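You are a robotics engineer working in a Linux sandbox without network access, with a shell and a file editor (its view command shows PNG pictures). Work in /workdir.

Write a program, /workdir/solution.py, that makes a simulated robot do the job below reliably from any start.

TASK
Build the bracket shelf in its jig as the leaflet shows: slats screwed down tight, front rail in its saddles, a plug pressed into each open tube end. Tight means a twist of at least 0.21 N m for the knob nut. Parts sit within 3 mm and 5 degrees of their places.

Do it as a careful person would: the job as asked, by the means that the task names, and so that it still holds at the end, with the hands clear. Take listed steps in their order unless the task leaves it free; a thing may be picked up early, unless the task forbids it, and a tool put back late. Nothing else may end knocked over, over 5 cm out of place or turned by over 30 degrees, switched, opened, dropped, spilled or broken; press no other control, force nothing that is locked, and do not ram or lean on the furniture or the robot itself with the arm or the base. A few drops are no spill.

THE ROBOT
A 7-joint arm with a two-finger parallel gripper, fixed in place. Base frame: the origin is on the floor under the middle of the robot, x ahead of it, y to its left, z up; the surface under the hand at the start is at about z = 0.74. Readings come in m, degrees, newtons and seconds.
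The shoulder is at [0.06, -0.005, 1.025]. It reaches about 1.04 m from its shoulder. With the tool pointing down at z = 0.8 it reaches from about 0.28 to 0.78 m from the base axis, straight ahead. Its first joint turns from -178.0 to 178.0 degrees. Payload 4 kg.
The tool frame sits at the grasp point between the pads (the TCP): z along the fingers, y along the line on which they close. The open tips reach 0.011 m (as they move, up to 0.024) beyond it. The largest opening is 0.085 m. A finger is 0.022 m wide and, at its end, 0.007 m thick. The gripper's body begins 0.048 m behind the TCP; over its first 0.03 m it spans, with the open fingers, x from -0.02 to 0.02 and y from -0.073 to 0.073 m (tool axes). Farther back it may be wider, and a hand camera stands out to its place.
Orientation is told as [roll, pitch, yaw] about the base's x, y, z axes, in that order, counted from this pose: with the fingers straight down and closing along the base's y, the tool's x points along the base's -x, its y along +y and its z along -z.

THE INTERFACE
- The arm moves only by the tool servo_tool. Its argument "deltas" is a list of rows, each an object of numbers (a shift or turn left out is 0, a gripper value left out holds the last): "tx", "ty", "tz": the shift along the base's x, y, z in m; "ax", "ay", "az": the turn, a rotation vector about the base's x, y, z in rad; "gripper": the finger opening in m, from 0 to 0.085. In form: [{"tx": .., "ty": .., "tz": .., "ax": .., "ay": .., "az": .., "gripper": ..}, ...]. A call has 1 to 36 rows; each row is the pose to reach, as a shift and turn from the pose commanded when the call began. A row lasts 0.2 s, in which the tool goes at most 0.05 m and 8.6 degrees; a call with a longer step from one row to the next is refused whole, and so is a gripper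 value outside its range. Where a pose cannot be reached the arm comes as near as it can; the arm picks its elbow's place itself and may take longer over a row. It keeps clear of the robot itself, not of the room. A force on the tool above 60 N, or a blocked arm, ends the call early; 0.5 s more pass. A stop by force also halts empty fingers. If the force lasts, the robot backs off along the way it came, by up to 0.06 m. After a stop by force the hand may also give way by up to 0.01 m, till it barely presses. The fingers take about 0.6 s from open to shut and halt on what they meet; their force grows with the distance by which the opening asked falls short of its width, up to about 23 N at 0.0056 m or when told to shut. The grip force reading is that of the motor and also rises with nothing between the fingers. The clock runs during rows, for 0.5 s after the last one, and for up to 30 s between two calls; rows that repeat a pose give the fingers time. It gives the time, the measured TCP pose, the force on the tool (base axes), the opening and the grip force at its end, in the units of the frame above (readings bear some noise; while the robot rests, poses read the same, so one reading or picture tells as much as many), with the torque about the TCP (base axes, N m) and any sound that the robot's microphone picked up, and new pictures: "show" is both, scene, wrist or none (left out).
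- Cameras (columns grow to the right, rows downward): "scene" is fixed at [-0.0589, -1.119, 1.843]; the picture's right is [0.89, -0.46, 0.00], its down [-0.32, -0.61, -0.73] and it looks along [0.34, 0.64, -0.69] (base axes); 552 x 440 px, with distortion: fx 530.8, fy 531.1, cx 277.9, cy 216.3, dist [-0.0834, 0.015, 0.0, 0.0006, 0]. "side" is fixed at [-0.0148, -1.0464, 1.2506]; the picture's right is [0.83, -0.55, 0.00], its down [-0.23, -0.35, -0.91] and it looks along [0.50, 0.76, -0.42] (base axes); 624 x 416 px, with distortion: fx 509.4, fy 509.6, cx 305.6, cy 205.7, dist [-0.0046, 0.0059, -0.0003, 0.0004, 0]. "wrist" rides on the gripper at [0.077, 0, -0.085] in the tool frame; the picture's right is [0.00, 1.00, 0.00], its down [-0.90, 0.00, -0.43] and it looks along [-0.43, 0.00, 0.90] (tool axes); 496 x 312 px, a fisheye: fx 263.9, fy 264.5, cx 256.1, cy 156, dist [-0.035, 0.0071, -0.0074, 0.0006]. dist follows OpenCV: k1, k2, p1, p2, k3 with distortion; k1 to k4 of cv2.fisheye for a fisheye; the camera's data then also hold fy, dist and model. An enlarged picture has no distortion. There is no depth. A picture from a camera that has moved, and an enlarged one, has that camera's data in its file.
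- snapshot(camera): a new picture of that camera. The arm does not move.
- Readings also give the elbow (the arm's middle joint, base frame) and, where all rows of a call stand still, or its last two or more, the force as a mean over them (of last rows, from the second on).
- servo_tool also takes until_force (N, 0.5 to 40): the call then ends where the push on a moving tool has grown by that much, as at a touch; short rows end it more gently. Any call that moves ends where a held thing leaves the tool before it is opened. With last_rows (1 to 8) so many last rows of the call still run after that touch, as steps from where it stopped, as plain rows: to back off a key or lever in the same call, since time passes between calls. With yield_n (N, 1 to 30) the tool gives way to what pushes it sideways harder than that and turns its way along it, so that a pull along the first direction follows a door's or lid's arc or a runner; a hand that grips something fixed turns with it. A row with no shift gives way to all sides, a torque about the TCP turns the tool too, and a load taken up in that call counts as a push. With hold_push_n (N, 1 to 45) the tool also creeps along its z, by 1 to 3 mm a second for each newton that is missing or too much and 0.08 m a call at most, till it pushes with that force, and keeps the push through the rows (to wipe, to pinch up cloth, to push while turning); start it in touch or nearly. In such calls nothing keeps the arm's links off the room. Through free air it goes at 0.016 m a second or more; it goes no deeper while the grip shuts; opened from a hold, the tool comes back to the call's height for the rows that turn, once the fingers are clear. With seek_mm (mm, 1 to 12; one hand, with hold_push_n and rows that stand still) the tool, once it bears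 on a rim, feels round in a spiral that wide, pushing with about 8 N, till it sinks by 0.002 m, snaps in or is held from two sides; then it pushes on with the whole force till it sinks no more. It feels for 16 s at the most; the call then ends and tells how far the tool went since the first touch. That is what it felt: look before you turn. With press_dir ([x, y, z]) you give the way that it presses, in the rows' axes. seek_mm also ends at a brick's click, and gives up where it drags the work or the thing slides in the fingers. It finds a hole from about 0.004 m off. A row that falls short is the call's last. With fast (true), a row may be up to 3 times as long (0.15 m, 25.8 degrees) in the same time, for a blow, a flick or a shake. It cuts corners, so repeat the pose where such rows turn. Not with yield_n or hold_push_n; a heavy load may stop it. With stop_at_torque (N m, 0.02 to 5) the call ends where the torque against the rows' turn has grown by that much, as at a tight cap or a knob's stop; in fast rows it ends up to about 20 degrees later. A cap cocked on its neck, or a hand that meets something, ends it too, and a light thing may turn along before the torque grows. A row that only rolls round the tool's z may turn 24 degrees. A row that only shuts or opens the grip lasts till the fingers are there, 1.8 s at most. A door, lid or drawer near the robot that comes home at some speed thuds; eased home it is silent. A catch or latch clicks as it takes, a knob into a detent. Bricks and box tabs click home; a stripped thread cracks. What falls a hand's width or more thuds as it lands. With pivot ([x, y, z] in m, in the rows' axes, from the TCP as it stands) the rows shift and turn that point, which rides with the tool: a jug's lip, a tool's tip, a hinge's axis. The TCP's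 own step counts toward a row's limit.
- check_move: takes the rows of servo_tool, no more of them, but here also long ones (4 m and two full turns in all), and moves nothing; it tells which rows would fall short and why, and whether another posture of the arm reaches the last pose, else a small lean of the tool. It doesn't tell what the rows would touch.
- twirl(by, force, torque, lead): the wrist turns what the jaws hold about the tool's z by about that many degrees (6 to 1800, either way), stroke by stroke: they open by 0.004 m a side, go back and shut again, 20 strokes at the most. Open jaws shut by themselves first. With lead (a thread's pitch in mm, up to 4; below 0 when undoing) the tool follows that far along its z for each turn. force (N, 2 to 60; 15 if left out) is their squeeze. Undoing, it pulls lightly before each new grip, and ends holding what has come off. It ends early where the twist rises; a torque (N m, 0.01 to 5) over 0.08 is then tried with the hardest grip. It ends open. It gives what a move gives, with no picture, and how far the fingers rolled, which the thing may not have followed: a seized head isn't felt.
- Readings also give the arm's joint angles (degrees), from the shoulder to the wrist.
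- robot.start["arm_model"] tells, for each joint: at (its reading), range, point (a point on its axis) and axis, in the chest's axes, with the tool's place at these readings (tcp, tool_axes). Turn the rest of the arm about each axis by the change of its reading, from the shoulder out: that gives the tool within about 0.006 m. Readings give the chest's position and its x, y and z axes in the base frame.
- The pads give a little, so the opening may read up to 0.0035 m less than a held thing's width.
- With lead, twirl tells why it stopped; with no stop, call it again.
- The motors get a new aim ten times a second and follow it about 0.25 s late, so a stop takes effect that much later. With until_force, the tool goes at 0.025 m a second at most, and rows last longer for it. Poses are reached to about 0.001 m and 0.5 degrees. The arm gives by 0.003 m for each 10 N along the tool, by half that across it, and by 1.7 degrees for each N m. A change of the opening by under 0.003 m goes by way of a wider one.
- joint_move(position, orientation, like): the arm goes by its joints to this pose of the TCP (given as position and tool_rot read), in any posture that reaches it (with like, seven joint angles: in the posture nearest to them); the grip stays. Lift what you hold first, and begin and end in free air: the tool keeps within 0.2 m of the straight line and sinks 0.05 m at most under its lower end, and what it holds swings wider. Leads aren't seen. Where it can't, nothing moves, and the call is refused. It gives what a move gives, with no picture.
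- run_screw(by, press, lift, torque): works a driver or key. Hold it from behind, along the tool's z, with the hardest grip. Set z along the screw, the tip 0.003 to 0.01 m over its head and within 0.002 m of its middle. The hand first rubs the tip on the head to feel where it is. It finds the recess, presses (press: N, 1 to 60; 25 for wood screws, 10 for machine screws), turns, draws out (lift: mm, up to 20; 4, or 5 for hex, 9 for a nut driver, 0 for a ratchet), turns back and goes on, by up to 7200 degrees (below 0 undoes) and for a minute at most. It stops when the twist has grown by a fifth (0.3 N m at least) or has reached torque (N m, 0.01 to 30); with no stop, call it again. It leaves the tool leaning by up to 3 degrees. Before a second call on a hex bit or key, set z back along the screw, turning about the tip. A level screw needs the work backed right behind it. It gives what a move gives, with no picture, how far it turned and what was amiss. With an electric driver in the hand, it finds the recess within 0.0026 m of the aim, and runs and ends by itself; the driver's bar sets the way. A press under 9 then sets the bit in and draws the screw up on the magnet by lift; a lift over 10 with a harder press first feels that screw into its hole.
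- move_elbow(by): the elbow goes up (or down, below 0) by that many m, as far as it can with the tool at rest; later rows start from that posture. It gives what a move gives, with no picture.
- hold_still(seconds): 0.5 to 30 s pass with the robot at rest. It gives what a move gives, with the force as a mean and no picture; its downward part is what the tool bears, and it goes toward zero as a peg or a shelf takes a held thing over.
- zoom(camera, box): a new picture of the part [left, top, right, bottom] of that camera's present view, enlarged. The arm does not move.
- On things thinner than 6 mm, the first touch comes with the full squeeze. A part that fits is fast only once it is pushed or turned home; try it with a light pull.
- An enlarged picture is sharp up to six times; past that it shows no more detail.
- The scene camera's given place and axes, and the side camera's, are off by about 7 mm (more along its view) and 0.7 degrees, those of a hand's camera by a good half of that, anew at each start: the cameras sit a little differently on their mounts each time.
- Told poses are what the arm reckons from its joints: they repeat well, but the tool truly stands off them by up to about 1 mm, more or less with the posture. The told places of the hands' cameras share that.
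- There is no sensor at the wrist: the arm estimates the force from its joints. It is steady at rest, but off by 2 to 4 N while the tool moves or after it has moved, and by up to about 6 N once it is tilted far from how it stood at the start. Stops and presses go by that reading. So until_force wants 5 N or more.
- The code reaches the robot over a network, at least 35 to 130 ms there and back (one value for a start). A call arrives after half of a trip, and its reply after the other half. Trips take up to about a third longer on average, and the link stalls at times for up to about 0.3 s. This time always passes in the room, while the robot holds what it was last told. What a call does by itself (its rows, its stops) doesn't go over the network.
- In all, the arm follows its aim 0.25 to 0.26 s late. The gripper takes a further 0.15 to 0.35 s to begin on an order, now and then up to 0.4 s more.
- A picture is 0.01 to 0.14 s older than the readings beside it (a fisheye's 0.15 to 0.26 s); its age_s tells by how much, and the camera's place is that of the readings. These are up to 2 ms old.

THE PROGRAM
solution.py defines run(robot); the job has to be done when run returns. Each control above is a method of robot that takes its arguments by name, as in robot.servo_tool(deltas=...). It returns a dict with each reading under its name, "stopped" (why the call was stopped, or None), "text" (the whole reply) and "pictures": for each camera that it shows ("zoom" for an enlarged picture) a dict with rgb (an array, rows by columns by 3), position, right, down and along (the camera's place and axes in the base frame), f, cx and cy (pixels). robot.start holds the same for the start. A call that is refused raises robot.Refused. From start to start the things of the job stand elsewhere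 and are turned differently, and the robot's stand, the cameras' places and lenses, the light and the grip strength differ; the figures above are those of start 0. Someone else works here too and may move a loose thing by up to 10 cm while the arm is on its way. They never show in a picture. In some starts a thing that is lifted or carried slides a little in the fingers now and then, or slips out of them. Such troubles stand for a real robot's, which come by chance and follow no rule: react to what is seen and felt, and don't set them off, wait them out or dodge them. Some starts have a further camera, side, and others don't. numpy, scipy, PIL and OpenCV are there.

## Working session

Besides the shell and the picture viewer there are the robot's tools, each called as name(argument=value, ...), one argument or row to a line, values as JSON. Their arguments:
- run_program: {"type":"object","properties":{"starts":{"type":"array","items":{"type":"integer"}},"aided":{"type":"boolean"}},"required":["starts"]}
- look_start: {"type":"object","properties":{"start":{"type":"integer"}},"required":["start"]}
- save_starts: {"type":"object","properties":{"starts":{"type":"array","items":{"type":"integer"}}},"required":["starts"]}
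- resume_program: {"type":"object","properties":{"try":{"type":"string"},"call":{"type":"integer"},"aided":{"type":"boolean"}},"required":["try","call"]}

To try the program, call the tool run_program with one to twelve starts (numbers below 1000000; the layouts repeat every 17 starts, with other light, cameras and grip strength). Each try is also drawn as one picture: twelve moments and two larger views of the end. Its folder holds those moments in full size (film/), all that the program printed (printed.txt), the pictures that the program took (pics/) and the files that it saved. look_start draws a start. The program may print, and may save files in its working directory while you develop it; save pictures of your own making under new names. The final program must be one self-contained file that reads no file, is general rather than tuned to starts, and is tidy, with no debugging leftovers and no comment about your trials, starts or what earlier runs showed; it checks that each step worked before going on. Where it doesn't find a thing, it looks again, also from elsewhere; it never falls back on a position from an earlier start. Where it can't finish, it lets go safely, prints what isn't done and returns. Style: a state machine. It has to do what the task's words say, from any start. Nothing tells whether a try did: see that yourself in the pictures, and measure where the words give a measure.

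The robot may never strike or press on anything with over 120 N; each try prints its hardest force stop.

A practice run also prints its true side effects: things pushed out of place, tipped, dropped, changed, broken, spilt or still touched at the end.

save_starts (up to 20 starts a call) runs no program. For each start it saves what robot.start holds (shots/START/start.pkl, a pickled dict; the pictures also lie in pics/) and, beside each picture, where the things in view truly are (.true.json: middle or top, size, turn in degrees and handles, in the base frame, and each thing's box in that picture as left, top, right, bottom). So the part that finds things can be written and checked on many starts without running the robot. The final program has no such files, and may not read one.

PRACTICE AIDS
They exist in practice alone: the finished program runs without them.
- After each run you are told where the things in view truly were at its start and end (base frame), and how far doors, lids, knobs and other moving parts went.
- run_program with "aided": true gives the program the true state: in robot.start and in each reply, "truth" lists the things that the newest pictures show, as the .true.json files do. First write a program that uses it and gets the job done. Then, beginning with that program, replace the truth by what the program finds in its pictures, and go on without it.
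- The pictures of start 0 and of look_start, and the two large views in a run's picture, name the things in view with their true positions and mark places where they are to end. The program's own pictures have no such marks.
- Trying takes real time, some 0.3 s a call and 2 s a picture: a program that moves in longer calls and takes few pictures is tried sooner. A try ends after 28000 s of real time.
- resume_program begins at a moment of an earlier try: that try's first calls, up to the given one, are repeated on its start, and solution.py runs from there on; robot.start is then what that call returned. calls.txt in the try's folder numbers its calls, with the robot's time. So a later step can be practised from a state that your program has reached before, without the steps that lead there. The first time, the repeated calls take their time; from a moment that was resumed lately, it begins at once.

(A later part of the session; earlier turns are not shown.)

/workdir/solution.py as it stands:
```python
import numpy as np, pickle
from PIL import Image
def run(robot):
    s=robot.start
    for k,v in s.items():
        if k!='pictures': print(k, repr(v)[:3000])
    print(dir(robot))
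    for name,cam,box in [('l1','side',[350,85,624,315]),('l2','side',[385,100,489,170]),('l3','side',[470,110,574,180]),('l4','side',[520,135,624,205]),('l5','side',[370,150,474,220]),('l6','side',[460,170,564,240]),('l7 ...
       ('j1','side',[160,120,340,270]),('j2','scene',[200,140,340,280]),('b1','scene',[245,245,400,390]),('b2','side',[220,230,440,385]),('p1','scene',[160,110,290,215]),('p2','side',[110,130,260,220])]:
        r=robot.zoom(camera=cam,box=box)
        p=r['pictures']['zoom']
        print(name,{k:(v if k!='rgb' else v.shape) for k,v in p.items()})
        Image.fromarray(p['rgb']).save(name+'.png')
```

View /workdir/pics/leafA.png

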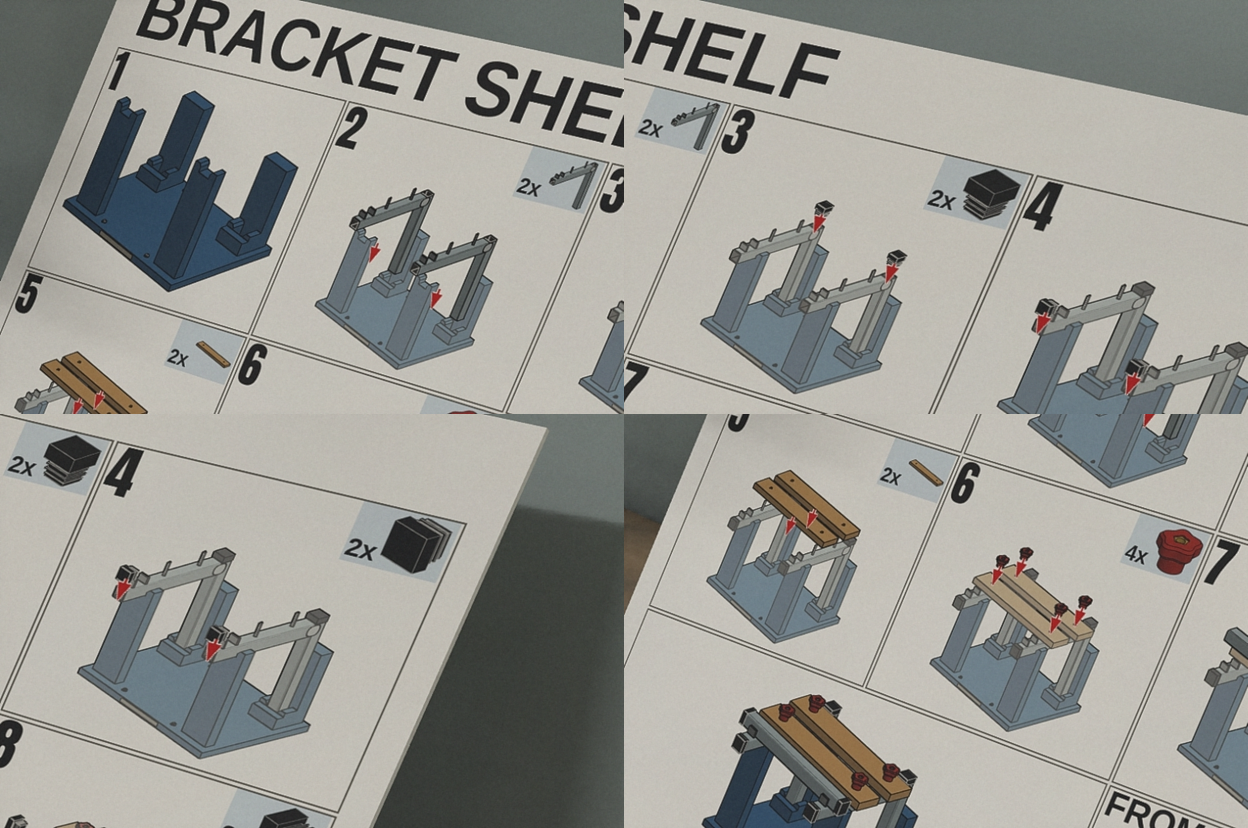

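View /workdir/pics/leafB.png

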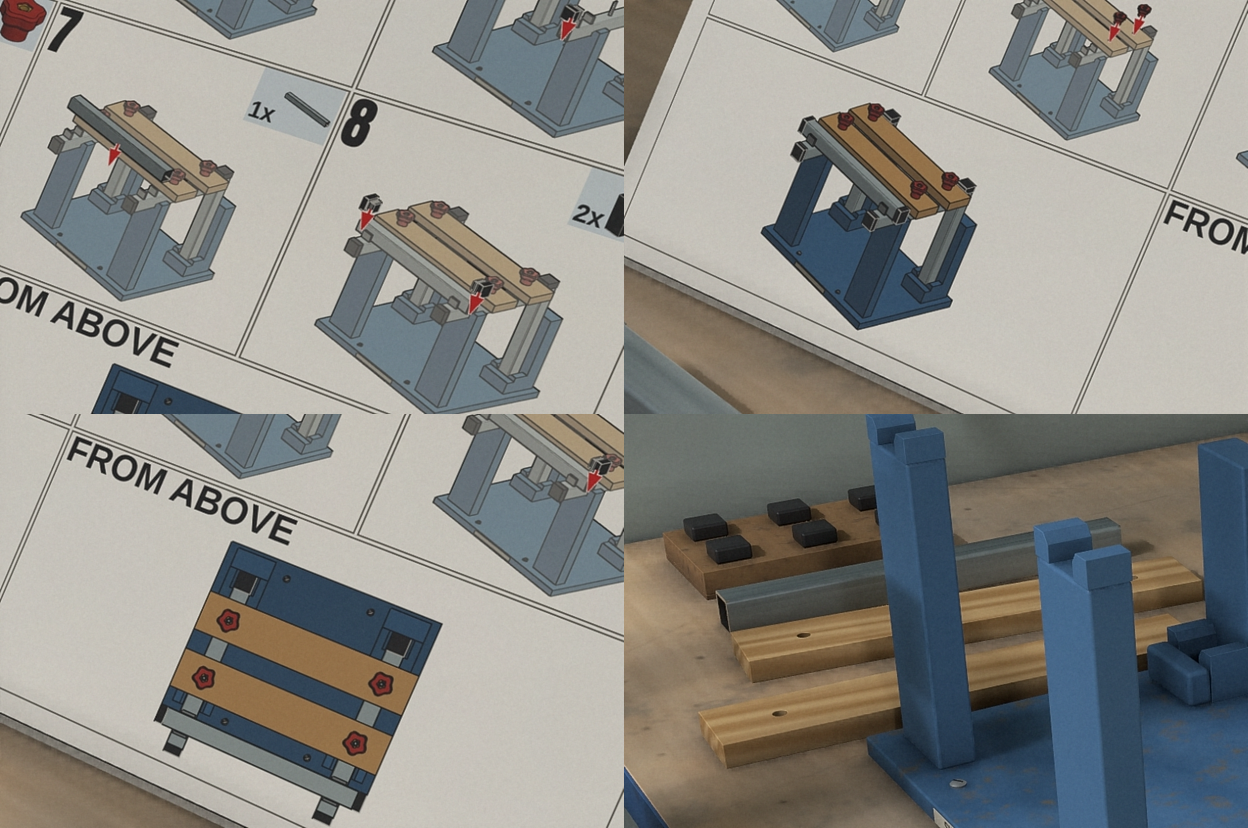

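View /workdir/pics/scenes0.png

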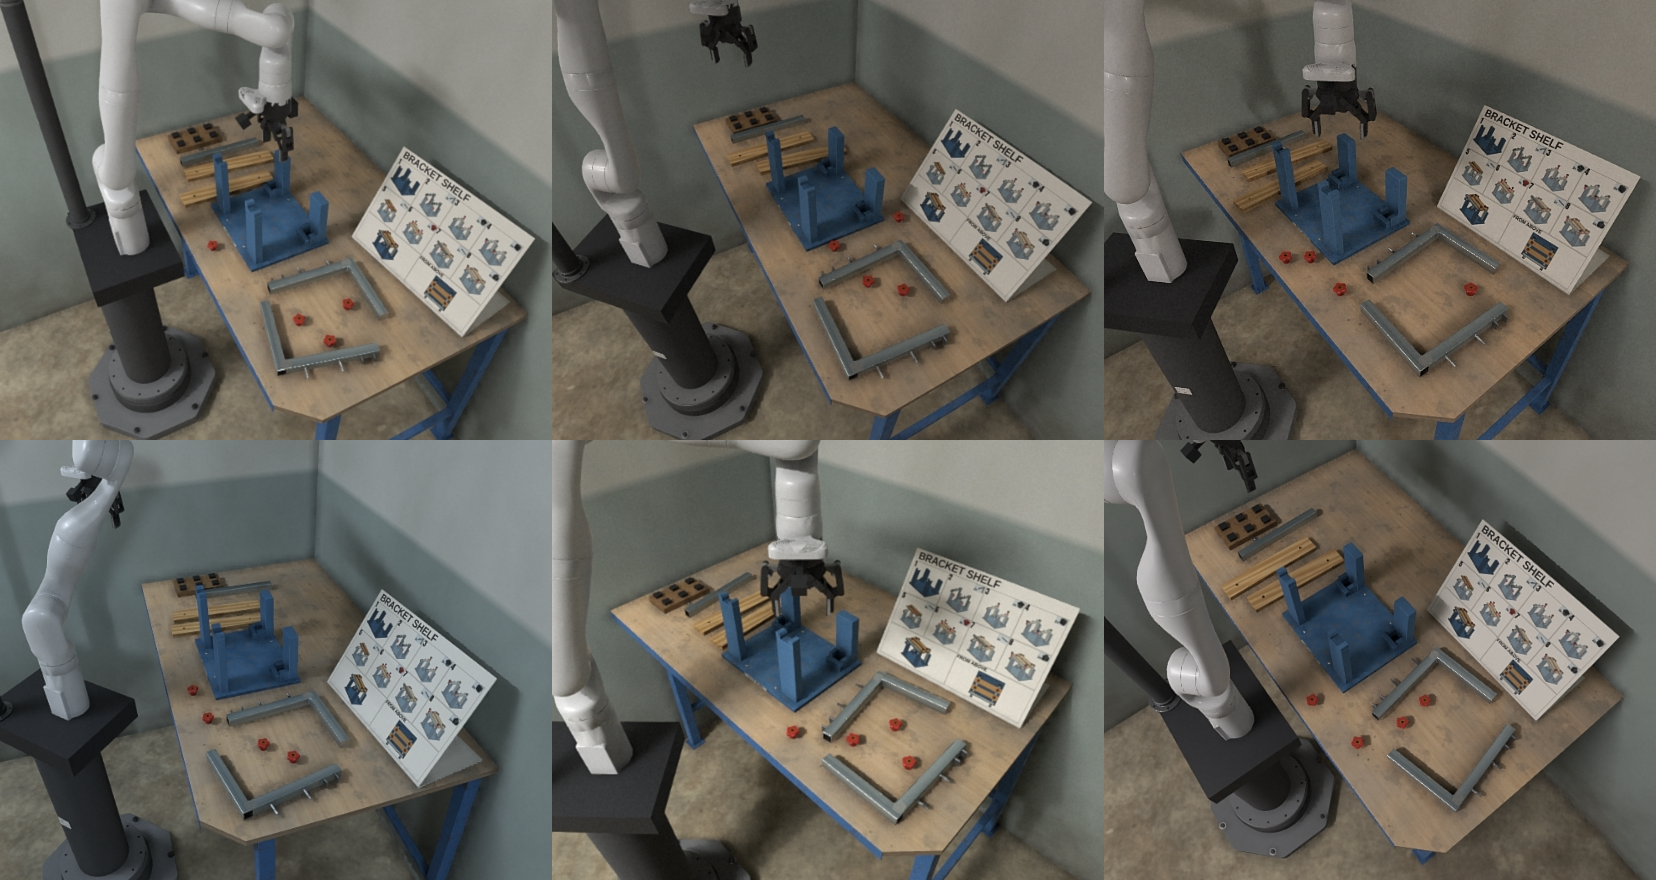

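View /workdir/pics/scenes1.png

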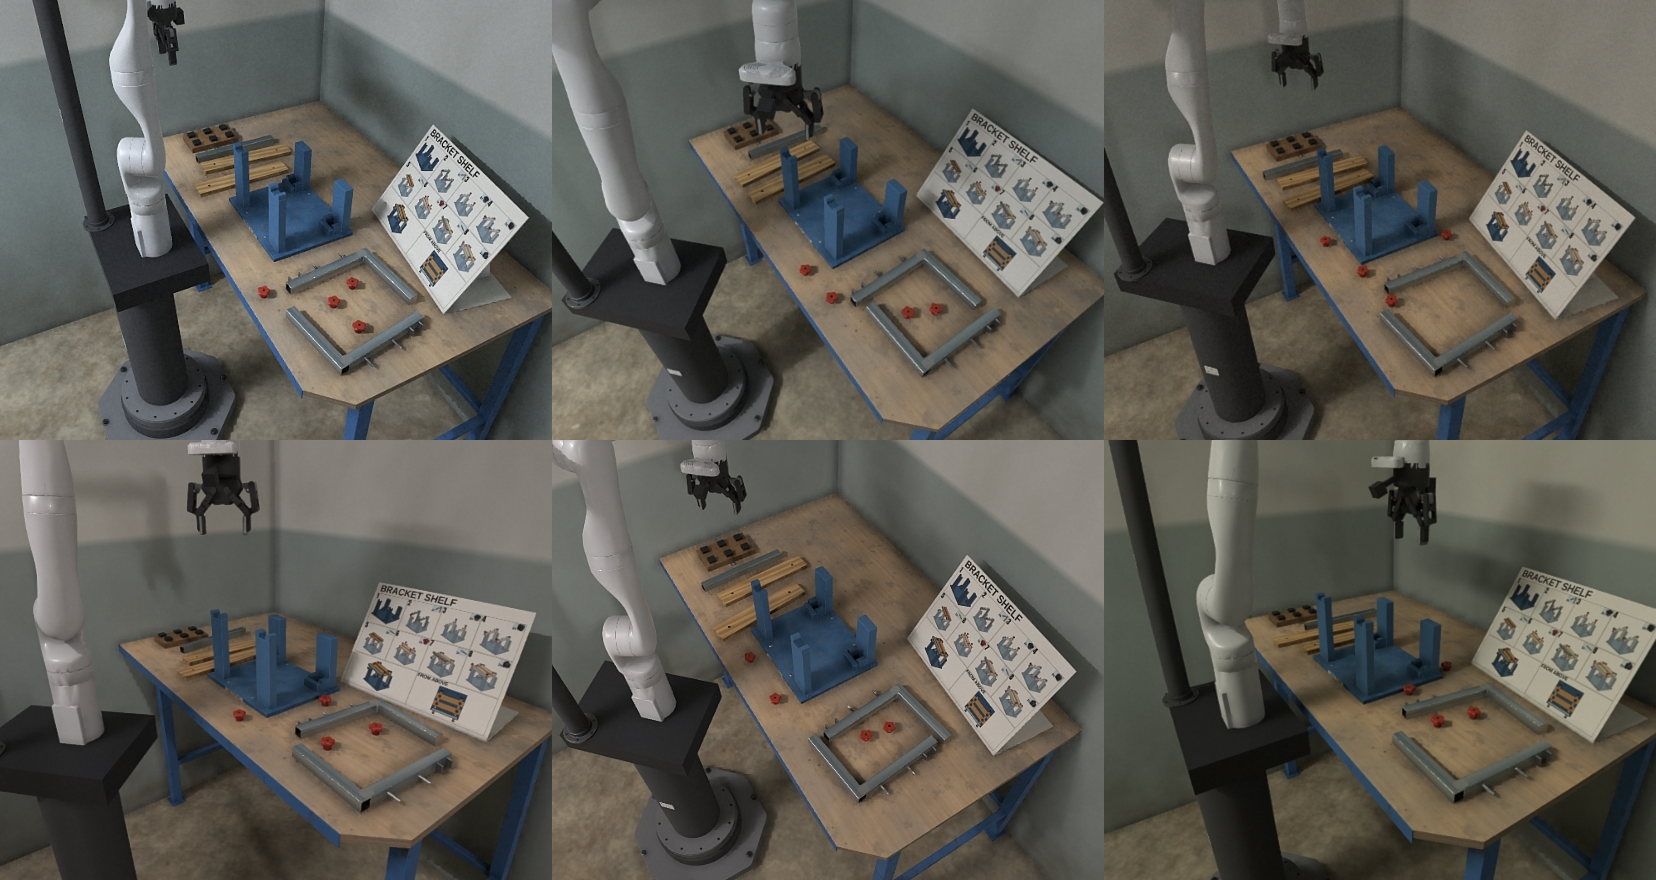

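View /workdir/pics/scenes2.png

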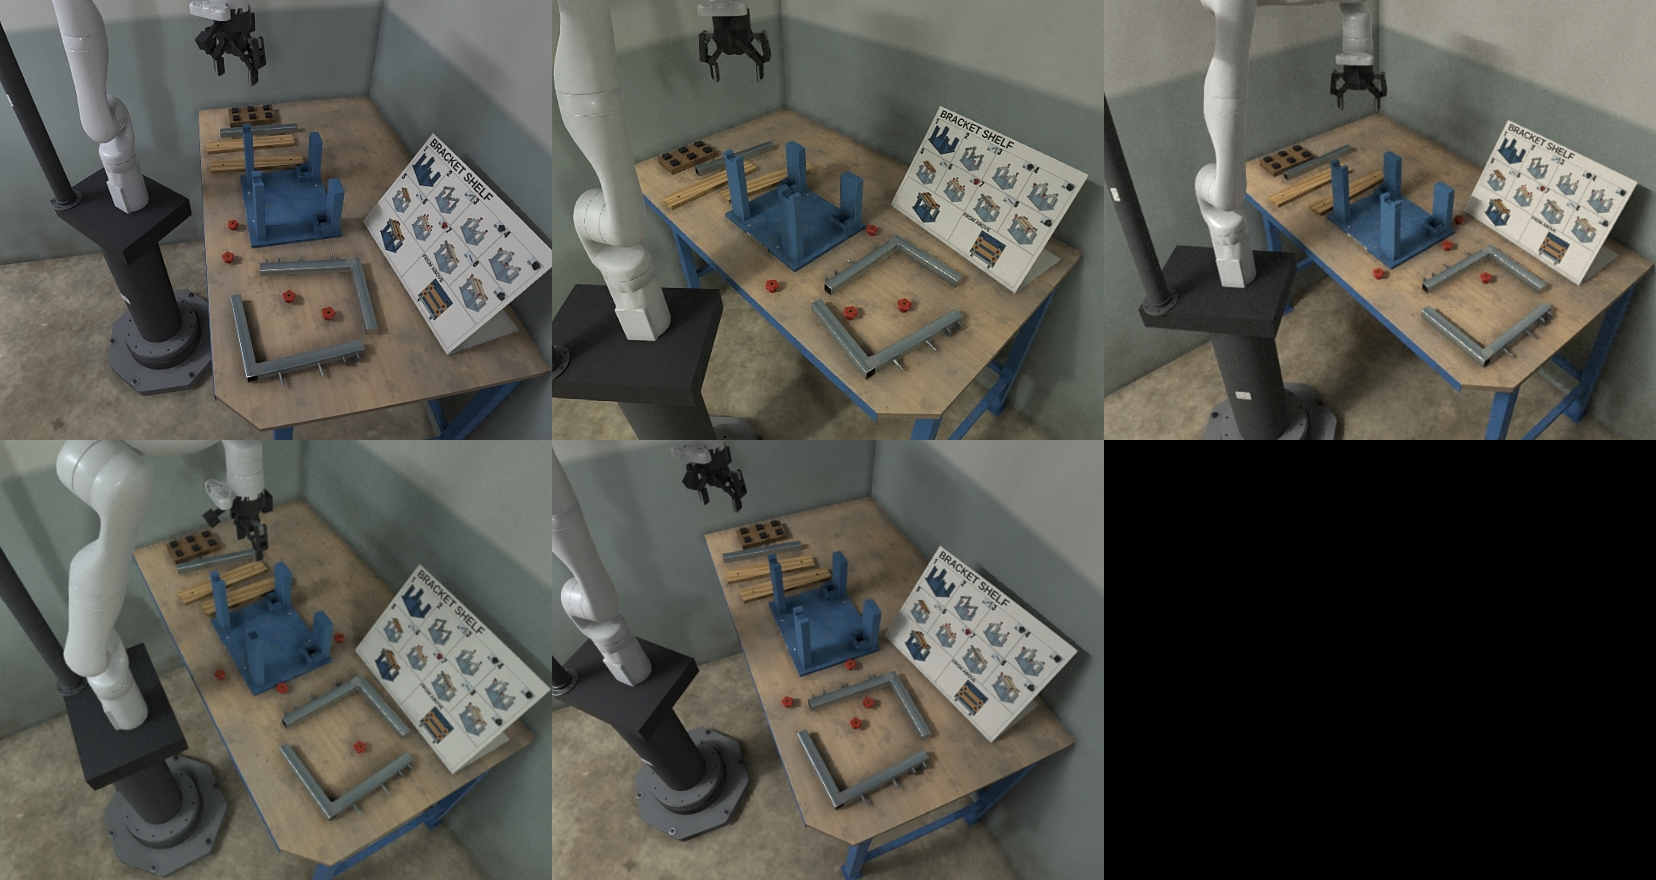

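```bash
cd /workdir; python3 -c "
import json
for i in range(17):
    t=json.load(open(f'shots/{i}/pics/000_scene.true.json'))['things']
    print(i)
    for n in ['shelf bracket','pine slat','front rail','knob nut','tube plug']:
        print('   ',n[-7:],' | '.join('%.3f %.3f %.3f %d/%d'%(*x['centre'],x['yaw'],x['tilt']) for x in t if x['name']==n), set(tuple(x['size']) for x in t if x['name']==n) if i<3 else '')
"
```

```text
0
    bracket 0.448 -0.417 0.752 170/90 | 0.380 -0.510 0.752 159/90 {(0.025, 0.25, 0.228)}
    ne slat 0.396 0.097 0.747 -2/0 | 0.446 0.203 0.747 -5/0 {(0.3, 0.055, 0.015)}
    nt rail 0.446 0.283 0.752 -1/0 {(0.278, 0.025, 0.025)}
    nob nut 0.258 -0.121 0.750 43/0 | 0.489 -0.468 0.750 -84/0 | 0.354 -0.455 0.750 -56/0 | 0.390 -0.541 0.750 -108/0 {(0.03, 0.029, 0.021)}
    be plug 0.338 0.426 0.758 -90/0 | 0.338 0.370 0.758 -90/0 | 0.398 0.426 0.758 -90/0 | 0.398 0.370 0.758 -90/0 | 0.458 0.426 0.758 -90/0 | 0.458 0.370 0.758 -90/0 {(0.025, 0.025, 0.025)}
1
    bracket 0.137 -0.613 0.752 132/90 | 0.034 -0.641 0.752 124/90 {(0.025, 0.25, 0.228)}
    ne slat 0.554 -0.256 0.747 -51/0 | 0.576 -0.135 0.747 -46/0 {(0.3, 0.055, 0.015)}
    nt rail 0.674 -0.083 0.752 -46/0 {(0.278, 0.025, 0.025)}
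    nob nut 0.220 -0.471 0.750 143/0 | 0.376 -0.614 0.750 -169/0 | 0.136 -0.583 0.750 -138/0 | 0.137 -0.670 0.750 -122/0 {(0.03, 0.029, 0.021)}
    be plug 0.682 0.062 0.758 -135/0 | 0.642 0.023 0.758 -133/0 | 0.724 0.020 0.758 -135/0 | 0.684 -0.020 0.758 -135/0 | 0.767 -0.023 0.758 -135/0 | 0.727 -0.062 0.758 -135/0 {(0.025, 0.025, 0.025)}
2
    bracket 0.127 -0.634 0.752 135/90 | -0.008 -0.657 0.752 -52/90 {(0.025, 0.25, 0.228)}
    ne slat 0.417 -0.188 0.747 -39/0 | 0.550 -0.168 0.747 -46/0 {(0.3, 0.055, 0.015)}
    nt rail 0.604 -0.084 0.752 -44/0 {(0.278, 0.025, 0.025)}
    nob nut 0.128 -0.343 0.750 138/0 | 0.036 -0.435 0.750 53/0 | 0.120 -0.284 0.750 131/0 | 0.069 -0.729 0.750 -127/0 {(0.03, 0.029, 0.021)}
    be plug 0.611 0.062 0.758 -135/0 | 0.571 0.023 0.758 -135/0 | 0.653 0.020 0.758 -135/0 | 0.614 -0.020 0.758 -135/0 | 0.696 -0.023 0.758 -135/0 | 0.656 -0.062 0.758 -135/0 {(0.025, 0.025, 0.025)}
3
    bracket 0.242 -0.547 0.752 134/90 | 0.105 -0.592 0.752 28/90 
    ne slat 0.577 -0.140 0.747 -48/0 | 0.650 -0.090 0.747 -47/0 
    nt rail 0.798 -0.070 0.752 -47/0 
    nob nut 0.180 -0.360 0.750 -120/0 | 0.161 -0.531 0.750 -120/0 | 0.256 -0.261 0.750 -88/0 | 0.156 -0.613 0.750 -122/0 
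    be plug 0.752 0.133 0.758 -135/0 | 0.713 0.093 0.758 -135/0 | 0.795 0.090 0.758 -135/0 | 0.755 0.051 0.758 -135/0 | 0.837 0.048 0.758 -135/0 | 0.798 0.008 0.758 -135/0 
4
    bracket 0.162 -0.613 0.752 140/90 | 0.042 -0.637 0.752 -50/90 
    ne slat 0.561 -0.266 0.747 -41/0 | 0.622 -0.208 0.747 -44/0 
    nt rail 0.704 -0.136 0.752 -37/0 
    nob nut 0.119 -0.402 0.750 -74/0 | 0.138 -0.638 0.750 -142/0 | 0.031 -0.654 0.750 -145/0 | 0.096 -0.538 0.750 -112/0 
    be plug 0.682 0.062 0.758 -135/0 | 0.642 0.022 0.758 -135/0 | 0.724 0.020 0.758 -135/0 | 0.684 -0.020 0.758 -135/0 | 0.766 -0.023 0.758 -135/0 | 0.727 -0.062 0.758 -135/0 
5
    bracket 0.480 -0.255 0.752 -175/90 | 0.452 -0.386 0.752 70/90 
    ne slat 0.415 0.273 0.747 -1/0 | 0.376 0.362 0.747 1/0 
    nt rail 0.463 0.455 0.752 3/0 
    nob nut 0.243 -0.075 0.750 68/0 | 0.468 -0.247 0.750 -81/0 | 0.387 -0.258 0.750 -93/0 | 0.270 -0.233 0.750 101/0 
    be plug 0.338 0.576 0.758 -90/0 | 0.338 0.520 0.758 -90/0 | 0.398 0.576 0.758 -90/0 | 0.398 0.520 0.758 -90/0 | 0.458 0.576 0.758 -90/0 | 0.458 0.520 0.758 -90/0 
6
    bracket 0.432 -0.376 0.752 179/90 | 0.398 -0.476 0.752 60/90 
    ne slat 0.398 0.178 0.747 0/0 | 0.458 0.277 0.747 -3/0 
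    nt rail 0.447 0.343 0.752 1/0 
    nob nut 0.378 -0.401 0.750 -78/0 | 0.452 -0.369 0.750 -59/0 | 0.389 -0.492 0.750 -62/0 | 0.243 -0.296 0.750 139/0 
    be plug 0.338 0.476 0.758 -90/0 | 0.338 0.420 0.758 -90/0 | 0.398 0.476 0.758 -90/0 | 0.398 0.420 0.758 -90/0 | 0.458 0.476 0.758 -90/0 | 0.458 0.420 0.758 -90/0 
7
    bracket 0.104 -0.647 0.752 133/90 | 0.057 -0.710 0.752 -48/90 
    ne slat 0.468 -0.244 0.747 139/0 | 0.533 -0.177 0.747 -40/0 
    nt rail 0.640 -0.174 0.752 -45/0 
    nob nut 0.060 -0.455 0.750 -70/0 | 0.128 -0.372 0.750 69/0 | 0.056 -0.641 0.750 -108/0 | 0.079 -0.706 0.750 -160/0 
    be plug 0.646 0.027 0.758 -135/0 | 0.607 -0.013 0.758 -135/0 | 0.689 -0.016 0.758 -135/0 | 0.649 -0.055 0.758 -135/0 | 0.731 -0.058 0.758 -135/0 | 0.692 -0.098 0.758 -135/0 
8
    bracket 0.072 -0.633 0.752 129/90 | -0.030 -0.667 0.752 20/90 
    ne slat 0.420 -0.208 0.747 -39/0 | 0.506 -0.155 0.747 -47/0 
    nt rail 0.529 -0.079 0.752 135/0 
    nob nut 0.001 -0.514 0.750 -148/0 | 0.172 -0.285 0.750 -92/0 | 0.082 -0.418 0.750 78/0 | 0.285 -0.599 0.750 -82/0 
    be plug 0.611 0.062 0.758 -135/0 | 0.571 0.023 0.758 -135/0 | 0.653 0.020 0.758 -135/0 | 0.614 -0.020 0.758 -135/0 | 0.696 -0.023 0.758 -135/0 | 0.656 -0.062 0.758 -135/0 
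9
    bracket 0.139 -0.629 0.752 125/90 | 0.039 -0.649 0.752 124/90 
    ne slat 0.497 -0.217 0.747 -41/0 | 0.596 -0.200 0.747 -45/0 
    nt rail 0.692 -0.131 0.752 -35/0 
    nob nut 0.275 -0.539 0.750 46/0 | 0.154 -0.657 0.750 -116/0 | 0.082 -0.551 0.750 -137/0 | 0.173 -0.340 0.750 32/0 
    be plug 0.682 0.062 0.758 -135/0 | 0.642 0.022 0.758 -135/0 | 0.724 0.020 0.758 -135/0 | 0.684 -0.020 0.758 -135/0 | 0.766 -0.023 0.758 -135/0 | 0.727 -0.062 0.758 -135/0 
10
    bracket 0.115 -0.593 0.752 135/90 | 0.068 -0.583 0.752 -44/90 
    ne slat 0.443 -0.160 0.747 -37/0 | 0.570 -0.128 0.747 -41/0 
    nt rail 0.595 -0.050 0.752 -42/0 
    nob nut 0.262 -0.189 0.750 20/0 | 0.092 -0.553 0.750 -149/0 | 0.145 -0.299 0.750 35/0 | 0.129 -0.606 0.750 -151/0 
    be plug 0.646 0.097 0.758 -135/0 | 0.607 0.058 0.758 -135/0 | 0.689 0.055 0.758 -135/0 | 0.649 0.015 0.758 -135/0 | 0.731 0.013 0.758 -135/0 | 0.692 -0.027 0.758 -135/0 
11
    bracket 0.486 -0.286 0.752 168/90 | 0.415 -0.382 0.752 -6/90 
    ne slat 0.463 0.265 0.747 3/0 | 0.408 0.353 0.747 -1/0 
    nt rail 0.525 0.415 0.752 0/0 
    nob nut 0.440 -0.119 0.750 -13/0 | 0.503 -0.284 0.750 -114/0 | 0.602 -0.068 0.750 -64/0 | 0.414 -0.265 0.750 -53/0 
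    be plug 0.338 0.576 0.758 -90/0 | 0.338 0.520 0.758 -90/0 | 0.398 0.576 0.758 -90/0 | 0.398 0.520 0.758 -90/0 | 0.458 0.576 0.758 -90/0 | 0.458 0.520 0.758 -90/0 
12
    bracket 0.088 -0.613 0.752 124/90 | -0.022 -0.634 0.752 -45/90 
    ne slat 0.411 -0.196 0.747 -47/0 | 0.488 -0.108 0.747 -45/0 
    nt rail 0.568 -0.085 0.752 -47/0 
    nob nut 0.147 -0.316 0.750 -36/0 | 0.050 -0.381 0.750 -151/0 | 0.041 -0.574 0.750 -165/0 | 0.054 -0.672 0.750 -110/0 
    be plug 0.611 0.062 0.758 -135/0 | 0.571 0.023 0.758 -135/0 | 0.653 0.020 0.758 -135/0 | 0.614 -0.020 0.758 -135/0 | 0.696 -0.023 0.758 -135/0 | 0.656 -0.062 0.758 -135/0 
13
    bracket 0.196 -0.518 0.752 129/90 | 0.083 -0.510 0.752 -61/90 
    ne slat 0.606 -0.186 0.747 -52/0 | 0.586 -0.011 0.747 -44/0 
    nt rail 0.735 -0.058 0.752 -50/0 
    nob nut 0.166 -0.251 0.750 -6/0 | 0.093 -0.427 0.750 -149/0 | 0.118 -0.543 0.750 -137/0 | 0.373 -0.484 0.750 -146/0 
    be plug 0.717 0.168 0.758 -135/0 | 0.677 0.129 0.758 -135/0 | 0.759 0.126 0.758 -135/0 | 0.720 0.086 0.758 -136/0 | 0.802 0.083 0.758 -135/0 | 0.762 0.044 0.758 -135/0 
14
    bracket 0.075 -0.636 0.752 128/90 | -0.034 -0.656 0.752 36/90 
    ne slat 0.468 -0.245 0.747 -39/0 | 0.497 -0.112 0.747 -42/0 
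    nt rail 0.631 -0.113 0.752 -42/0 
    nob nut 0.343 -0.588 0.750 50/0 | 0.088 -0.371 0.750 13/0 | 0.218 -0.552 0.750 171/0 | 0.097 -0.652 0.750 -123/0 
    be plug 0.611 0.062 0.758 -135/0 | 0.571 0.023 0.758 -135/0 | 0.653 0.020 0.758 -135/0 | 0.614 -0.020 0.758 -135/0 | 0.696 -0.023 0.758 -135/0 | 0.656 -0.062 0.758 -135/0 
15
    bracket 0.528 -0.280 0.752 179/90 | 0.487 -0.375 0.752 0/90 
    ne slat 0.518 0.248 0.747 1/0 | 0.472 0.335 0.747 4/0 
    nt rail 0.494 0.436 0.752 -10/0 
    nob nut 0.443 -0.122 0.750 -97/0 | 0.671 -0.045 0.750 14/0 | 0.315 -0.004 0.750 -33/0 | 0.528 -0.360 0.750 -57/0 
    be plug 0.388 0.576 0.758 -90/0 | 0.388 0.520 0.758 -90/0 | 0.448 0.576 0.758 -90/0 | 0.448 0.520 0.758 -90/0 | 0.508 0.576 0.758 -90/0 | 0.508 0.520 0.758 -90/0 
16
    bracket 0.181 -0.644 0.752 129/90 | 0.080 -0.678 0.752 -45/90 
    ne slat 0.535 -0.241 0.747 -45/0 | 0.582 -0.157 0.747 -51/0 
    nt rail 0.651 -0.088 0.752 -52/0 
    nob nut 0.308 -0.554 0.750 -156/0 | 0.211 -0.640 0.750 -149/0 | 0.132 -0.447 0.750 -83/0 | 0.144 -0.631 0.750 -171/0 
    be plug 0.717 0.027 0.758 -135/0 | 0.677 -0.013 0.758 -135/0 | 0.759 -0.016 0.758 -135/0 | 0.720 -0.055 0.758 -135/0 | 0.802 -0.058 0.758 -135/0 | 0.762 -0.098 0.758 -135/0 
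```

```bash
mkdir -p /workdir/dev && cd /workdir/dev && cat > base0.py <<'EOF'
import numpy as np, cv2, pickle, time
from scipy.spatial.transform import Rotation as Rot
np.set_printoptions(precision=4, suppress=True, linewidth=160)
R0 = np.diag([-1.0, 1.0, -1.0])
def rot(axis, deg):
    v = np.eye(3)['xyz'.index(axis)] if isinstance(axis, str) else np.asarray(axis, float)/np.linalg.norm(axis)
    return Rot.from_rotvec(v*np.radians(deg)).as_matrix()
def pose(p=(0,0,0), R=None):
    T = np.eye(4); T[:3,3] = p
    if R is not None: T[:3,:3] = R
    return T
inv = np.linalg.inv
def tool_pose(r):
    return pose(r['position'], Rot.from_euler('xyz', r['tool_rot'], degrees=True).as_matrix() @ R0)
def rpy(T):
    return Rot.from_matrix(T[:3,:3] @ R0).as_euler('xyz', degrees=True)
class Kin:
    def __init__(s, start):
        m = start['arm_model']
        C = pose(start['chest position'], np.array(start['chest axes']).T)
        s.q0 = np.array(m['at']); s.lim = np.array(m['range'])
        s.pt = np.array(m['point']) @ C[:3,:3].T + C[:3,3]
        ax = np.array(m['axis']) @ C[:3,:3].T
        s.ax = ax/np.linalg.norm(ax,axis=1)[:,None]
        s.T0 = C @ pose(m['tcp'], Rot.from_matrix(np.array(m['tool_axes']).T).as_matrix())
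    def fk(s, q):
        T = np.eye(4); P=[]; A=[]
        for p,a,d in zip(s.pt, s.ax, np.radians(np.asarray(q)-s.q0)):
            P.append(T[:3,:3]@p+T[:3,3]); A.append(T[:3,:3]@a)
            R = cv2.Rodrigues(a*d)[0]
            T = T @ pose(p-R@p, R)
        return T@s.T0, np.array(P), np.array(A)
class Arm:
    def __init__(s, robot):
        s.robot = robot; s.r = robot.start; s.cmd = tool_pose(s.r); s.shots=[]
    @property
    def T(s): return tool_pose(s.r)
    def rows(s, goal, step=0.03, turn=7.0, start=None):
        a = s.cmd if start is None else start
        d = goal[:3,3]-a[:3,3]; w = Rot.from_matrix(goal[:3,:3]@a[:3,:3].T).as_rotvec()
        n = max(1, int(np.ceil(max(np.linalg.norm(d)/step, np.degrees(np.linalg.norm(w))/turn))))
        return [pose(a[:3,3]+d*k/n, Rot.from_rotvec(w*k/n).as_matrix()@a[:3,:3]) for k in range(1,n+1)]
    def send(s, poses, grip=None, **kw):
        while poses:
            part, poses = poses[:36], poses[36:]
            rows=[]
            for T in part:
                d = T[:3,3]-s.cmd[:3,3]; w = Rot.from_matrix(T[:3,:3]@s.cmd[:3,:3].T).as_rotvec()
                row = dict(zip(('tx','ty','tz','ax','ay','az'), map(float, np.r_[d,w])))
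                if grip is not None: row['gripper']=float(grip)
                rows.append(row)
            s.r = s.robot.servo_tool(deltas=rows, **kw)
            s.cmd = part[-1]
            if s.r['stopped'] or 'hold_push_n' in kw or 'yield_n' in kw:
                s.cmd = s.T
                break
        return s.r
    def move(s, goal, grip=None, step=0.03, turn=7.0, hold=0, **kw):
        return s.send(s.rows(goal, step, turn)+[goal]*hold, grip, **kw)
    def jmove(s, goal, like=None):
        kw = {} if like is None else {'like':[float(x) for x in like]}
        s.r = s.robot.joint_move(position=[float(x) for x in goal[:3,3]], orientation=[float(x) for x in rpy(goal)], **kw)
        s.cmd = goal.copy()
        return s.r
    def shot(s, name, box=None, cam='wrist'):
        r = s.robot.snapshot(camera=cam) if box is None else s.robot.zoom(camera=cam, box=[int(b) for b in box])
        p = r['pictures'][cam if box is None else 'zoom']
        p = dict(p); p['tool']=s.T; p['name']=name; p['q']=s.r['joint angles']; p['cam']=cam; p['grip']=s.r['gripper_width']; p['truth']=r.get('truth')
        s.shots.append(p)
        return p
    def save(s):
        pickle.dump(s.shots, open('shots.pkl','wb'))
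    def say(s, tag=''):
        r=s.r; e = s.T[:3,3]-s.cmd[:3,3]
        print(tag, 't',r['t'], 'p',r['position'], r['tool_rot'], 'err',np.round(e*1000,1), 'F',r['ft_force'], 'M',r['ft_torque'],'w',r['gripper_width'],r['grip_force'],'q',r['joint angles'], 'STOP' if r['stopped'] else '', r['stopped'] or '')
CAM = pose([0.077,0,-0.085], np.array([[0,1,0],[-0.902,0,-0.4317],[-0.4317,0,0.902]]).T)
def box_at(T, pt, half):
    c = inv(T@CAM)@np.r_[pt,1]
    th = np.arctan2(np.hypot(c[0],c[1]), c[2]); d = c[:2]/max(np.hypot(c[0],c[1]),1e-9)
    u = np.array([256.1,156])+264*th*(1-0.035*th*th)*d
    hw, hh = half, half*312/496
    u = np.clip(u,[hw,hh],[496-hw,312-hh])
    return [u[0]-hw,u[1]-hh,u[0]+hw,u[1]+hh]
EOF
cat > e1.py <<'EOF'
def run(robot):
    a = Arm(robot)
    print(robot.start['pictures']['wrist'].keys())
    def D(x,y,z,yaw,tilt=0): return pose([x,y,z], rot('z',yaw)@rot('y',tilt)@R0)
    def around(name, T, pts, full=True, j=False):
        (a.jmove(T) if j else a.move(T)); a.say(name)
        a.move(T,hold=1); a.say(name)
        if full: a.shot(name)
        for i,(pt,h) in enumerate(pts): a.shot(f'{name}_{i}', box_at(a.T,pt,h))
    around('a', D(0.43,-0.13,1.10,-30), [((0.45,-0.11,0.78),160)])
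    print(a.r['text'])
    around('b', D(0.45,-0.05,1.08,-90), [((0.45,-0.11,0.78),160)])
    around('c', D(0.50,-0.11,1.08,180), [((0.45,-0.11,0.78),160)])
    around('d', D(0.45,-0.17,1.08,90), [((0.45,-0.11,0.78),160)])
    around('e', D(0.42,-0.46,1.05,90), [((0.42,-0.46,0.75),160)])
    around('f', D(0.42,-0.46,1.05,180), [((0.42,-0.46,0.75),160)])
    around('g', D(0.45,0.25,1.05,180), [((0.42,0.25,0.75),160)])
    around('h', D(0.42,0.40,0.88,180), [((0.4,0.4,0.76),120)])
    a.save()
EOF
cat > mk.sh <<'EOF'
#!/bin/bash
cd /workdir/dev; cat "$@" > ../solution.py; python3 -m py_compile ../solution.py && echo built
EOF
chmod +x mk.sh; ./mk.sh base0.py e1.py
```

```text
built
```

run_program(
  starts=[0],
)

```text
start 0: the program ran to its end; ended at 31 s after 32 calls; force stops 1, the hardest at 60 N; side effects: none; picture: runs/003_start0/film.png
truly, at the start (base frame, m): shelf bracket middle [0.448, -0.417, 0.752], turned 170.0 degrees; shelf bracket middle [0.38, -0.51, 0.752], turned 159.0 degrees; pine slat middle [0.396, 0.097, 0.747], turned -2.0 degrees; pine slat middle [0.446, 0.203, 0.747], turned -5.0 degrees; front rail middle [0.446, 0.283, 0.752], turned -1.0 degrees; knob nut middle [0.258, -0.121, 0.75], turned 43.0 degrees; knob nut middle [0.489, -0.468, 0.75], turned -84.0 degrees; knob nut middle [0.354, -0.455, 0.75], turned -56.0 degrees; knob nut middle [0.39, -0.541, 0.75], turned -108.0 degrees; tube plug middle [0.338, 0.426, 0.758], turned -90.0 degrees; tube plug middle [0.338, 0.37, 0.758], turned -90.0 degrees; tube plug middle [0.398, 0.426, 0.758], turned -90.0 degrees; tube plug middle [0.398, 0.37, 0.758], turned -90.0 degrees; tube plug middle [0.458, 0.426, 0.758], turned -90.0 degrees; tube plug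 middle [0.458, 0.37, 0.758], turned -90.0 degrees
truly, at the end (base frame, m): shelf bracket middle [0.448, -0.417, 0.752], turned 170.0 degrees; shelf bracket middle [0.38, -0.51, 0.752], turned 159.0 degrees; pine slat middle [0.396, 0.097, 0.747], turned -2.0 degrees; pine slat middle [0.446, 0.203, 0.747], turned -5.0 degrees; front rail middle [0.446, 0.283, 0.752], turned -1.0 degrees; knob nut middle [0.258, -0.121, 0.75], turned 43.0 degrees; knob nut middle [0.489, -0.468, 0.75], turned -84.0 degrees; knob nut middle [0.354, -0.455, 0.75], turned -56.0 degrees; knob nut middle [0.39, -0.541, 0.75], turned -108.0 degrees; tube plug middle [0.338, 0.426, 0.758], turned -90.0 degrees; tube plug middle [0.338, 0.37, 0.758], turned -90.0 degrees; tube plug middle [0.398, 0.426, 0.758], turned -90.0 degrees; tube plug middle [0.398, 0.37, 0.758], turned -90.0 degrees; tube plug middle [0.458, 0.426, 0.758], turned -90.0 degrees; tube plug middle [0.458, 0.37, 0.758], turned -90.0 degrees
8, -0.0795, 1.0866] [0.3, 0.0, -68.8] err [ -8.2 -29.5   6.6] F [-1.3, 1.5, -1.1] M [-0.19, -0.16, 0.03] w 0.0851 0.1 q [34.8, 56.1, 122.8, 88.6, -52.2, 117.6, -175.2]  
c t 6.7 p [0.4421, -0.0793, 1.0854] [0.3, 0.0, -68.8] err [-57.9  30.7   5.4] F [-1.1, 1.4, -1.4] M [-0.15, -0.16, 0.06] w 0.0851 0.0 q [34.8, 56.2, 122.7, 88.8, -52.3, 117.5, -175.1]  
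c t 7.7 p [0.4421, -0.0793, 1.0854] [0.3, 0.0, -68.8] err [-57.9  30.7   5.4] F [-1.1, 1.4, -1.3] M [-0.16, -0.17, 0.07] w 0.0851 0.0 q [34.8, 56.2, 122.8, 88.8, -52.3, 117.5, -175.1]  
d t 8.6 p [0.4401, -0.0809, 1.0845] [0.3, 0.1, -69.8] err [-9.9 89.1  4.5] F [-2.7, 2.0, -0.6] M [-0.17, -0.35, 0.15] w 0.0851 0.0 q [34.7, 56.3, 123.0, 89.2, -52.2, 117.5, -175.5]  
d t 9.5 p [0.4401, -0.0808, 1.0846] [0.3, 0.0, -69.8] err [-9.9 89.2  4.6] F [-2.7, 2.0, -0.8] M [-0.15, -0.36, 0.16] w 0.0851 0.0 q [34.7, 56.3, 123.0, 89.2, -52.2, 117.5, -175.6]  
e t 12.2 p [0.41, -0.3713, 1.0543] [0.1, -0.2, -69.7] err [-10.   88.7   4.3] F [-0.3, 1.4, -0.5] M [-0.26, 0.06, 0.19] w 0.0851 0.0 q [-9.8, 53.4, 98.3, 70.0, -57.0, 108.1, -161.8]  
e t 13.2 p [0.41, -0.3712, 1.0548] [0.2, -0.4, -69.8] err [-10.   88.8   4.8] F [-0.4, 0.5, 0.0] M [-0.13, -0.06, 0.11] w 0.0851 0.1 q [-9.6, 53.4, 98.5, 70.2, -57.0, 107.9, -161.8]  
f t 16.4 p [0.4101, -0.371, 1.0551] [0.4, -0.2, 20.2] err [-9.9 89.   5.1] F [0.4, 0.8, 1.0] M [-0.15, 0.03, 0.0] w 0.0851 0.1 q [-11.8, 42.2, 76.5, 69.2, -41.3, 97.1, -81.9]  
f t 17.4 p [0.4101, -0.3709, 1.0552] [0.3, -0.3, 20.2] err [-9.9 89.1  5.2] F [0.5, 0.8, 0.8] M [-0.12, 0.08, 0.0] w 0.0851 0.1 q [-11.8, 42.2, 76.4, 69.2, -41.3, 97.0, -81.9]  
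g t 22.9 p [0.4398, 0.3391, 1.0546] [0.0, -0.1, 20.1] err [-10.2  89.1   4.6] F [0.2, -0.3, 0.1] M [0.06, -0.13, 0.11] w 0.0851 0.1 q [78.7, 53.4, 98.4, 70.0, -56.8, 108.2, -160.4]  
g t 23.9 p [0.4399, 0.339, 1.0547] [0.3, -0.2, 20.2] err [-10.1  89.    4.7] F [0.3, 0.2, 0.1] M [-0.06, -0.08, 0.1] w 0.0851 0.1 q [78.8, 53.3, 98.4, 70.2, -56.9, 108.1, -160.2]  
h t 26.0 p [0.426, 0.4305, 0.9395] [4.4, -2.4, 20.3] err [0. 0. 0.] F [-1.6, -2.2, 1.0] M [-0.03, -0.05, -0.06] w 0.0848 0.0 q [84.0, 63.0, 92.3, 76.8, -68.9, 96.8, -165.1] STOP stopped in row 8: the force on the tool passed its limit at 60 N (the readings are from after the stop); the commanded pose is now the measured one
h t 31.4 p [0.4207, 0.4012, 0.879] [-2.0, 0.7, 179.1] err [ 0.7  1.2 -1. ] F [-1.9, 0.9, -0.5] M [-0.23, -0.32, 0.21] w 0.0851 0.0 q [81.7, 53.2, 67.6, 85.0, -51.9, 74.4, -9.9]
```

```bash
cd /workdir; head -c 2500 runs/003_start0/printed.txt; echo; head -c 1500 runs/003_start0/calls.txt; ls runs
```

```text
dict_keys(['position', 'right', 'down', 'along', 'f', 'cx', 'cy', 'fy', 'dist', 'model', 'age_s', 'rgb'])
a t 1.7 p [0.4298, -0.1299, 1.1004] [-0.1, -0.1, -30.0] err [-0.2  0.1  0.4] F [-1.7, 1.2, -0.5] M [-0.27, -0.24, 0.01] w 0.0851 0.1 q [26.7, 15.4, 61.7, 85.9, -13.5, 86.7, -175.1]  
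a t 2.7 p [0.4299, -0.1302, 1.1001] [-0.1, 0.0, -29.9] err [-0.1 -0.2  0.1] F [-1.7, 1.5, 0.1] M [-0.34, -0.24, 0.06] w 0.0851 0.0 q [26.5, 15.5, 61.5, 85.8, -13.5, 86.7, -175.0]  
t: 2.7
position: [0.4299, -0.1302, 1.1001]
tool_rot: [-0.1, 0.0, -29.9]
ft_force: [-1.7, 1.5, 0.1]
mean force: [-1.73, 1.31, -0.01]
ft_torque: [-0.34, -0.24, 0.06]
gripper_width: 0.0851
grip_force: 0.0
joint angles: [26.5, 15.5, 61.5, 85.8, -13.5, 86.7, -175.0]
elbow: [0.1691, 0.0449, 1.4289]
joints allow a turn about the tool's z of: [40.0, -360.0]
chest position: [-0.0001, 0.0002, 1.0248]
chest axes: [[1.0, 0.0, 0.0], [0.0, 1.0, 0.0], [0.0, 0.0, 1.0]]
b t 4.9 p [0.4421, -0.0792, 1.0865] [0.3, -0.1, -68.8] err [ -7.9 -29.2   6.5] F [-1.2, 0.8, -1.1] M [-0.08, -0.17, 0.07] w 0.0851 0.1 q [34.8, 56.2, 122.9, 88.7, -52.3, 117.6, -175.2]  
b t 5.8 p [0.4418, -0.0795, 1.0866] [0.3, 0.0, -68.8] err [ -8.2 -29.5   6.6] F [-1.3, 1.5, -1.1] M [-0.19, -0.16, 0.03] w 0.0851 0.1 q [34.8, 56.1, 122.8, 88.6, -52.2, 117.6, -175.2]  
c t 6.7 p [0.4421, -0.0793, 1.0854] [0.3, 0.0, -68.8] err [-57.9  30.7   5.4] F [-1.1, 1.4, -1.4] M [-0.15, -0.16, 0.06] w 0.0851 0.0 q [34.8, 56.2, 122.7, 88.8, -52.3, 117.5, -175.1]  
c t 7.7 p [0.4421, -0.0793, 1.0854] [0.3, 0.0, -68.8] err [-57.9  30.7   5.4] F [-1.1, 1.4, -1.3] M [-0.16, -0.17, 0.07] w 0.0851 0.0 q [34.8, 56.2, 122.8, 88.8, -52.3, 117.5, -175.1]  
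d t 8.6 p [0.4401, -0.0809, 1.0845] [0.3, 0.1, -69.8] err [-9.9 89.1  4.5] F [-2.7, 2.0, -0.6] M [-0.17, -0.35, 0.15] w 0.0851 0.0 q [34.7, 56.3, 123.0, 89.2, -52.2, 117.5, -175.5]  
d t 9.5 p [0.4401, -0.0808, 1.0846] [0.3, 0.0, -69.8] err [-9.9 89.2  4.6] F [-2.7, 2.0, -0.8] M [-0.15, -0.36, 0.16] w 0.0851 0.0 q [34.7, 56.3, 123.0, 89.2, -52.2, 117.5, -175.6]  
e t 12.2 p [0.41, -0.3713, 1.0543] [0.1, -0.2, -69.7] err [-10.   88.7   4.3] F [-0.3, 1.4, -0.5] M [-0.26, 0.06, 0.19] w 0.0851 0.0 q [-9.8, 53.4, 98.3, 70.0, -57.0, 108.1, -161.8]  
e t 13.2 p [0.41, -0.3712, 1.0548] [0.2, -0.4, -69.8] err [-10.   88.8   4.8] F [-0.4, 0.5, 0.0] M [-0.13, -0.06, 0.11] w 0.0851 0.1 q [-9.6, 53.4, 98.5, 70.2, -57.0, 107.9, -161.8]  
f t 16.4 p [0.4101, -0.371, 1.0551] [0.4, -0.2, 20.2] err [-9.9 89.   5.1] F [0.4, 0.8, 1.0] 
1 1.7 s servo_tool
2 2.7 s servo_tool
3 2.8 s snapshot
4 2.8 s zoom
5 4.9 s servo_tool
6 5.8 s servo_tool
7 5.9 s snapshot
8 5.9 s zoom
9 6.7 s servo_tool
10 7.7 s servo_tool
11 7.7 s snapshot
12 7.8 s zoom
13 8.6 s servo_tool
14 9.5 s servo_tool
15 9.6 s snapshot
16 9.6 s zoom
17 12.2 s servo_tool
18 13.2 s servo_tool
19 13.2 s snapshot
20 13.3 s zoom
21 16.4 s servo_tool
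22 17.4 s servo_tool
23 17.5 s snapshot
24 17.5 s zoom
25 22.9 s servo_tool
26 23.9 s servo_tool
27 23.9 s snapshot
28 24.0 s zoom
29 26.0 s servo_tool
30 31.4 s servo_tool
31 31.4 s snapshot
32 31.4 s zoom
001_start0
003_start0
```

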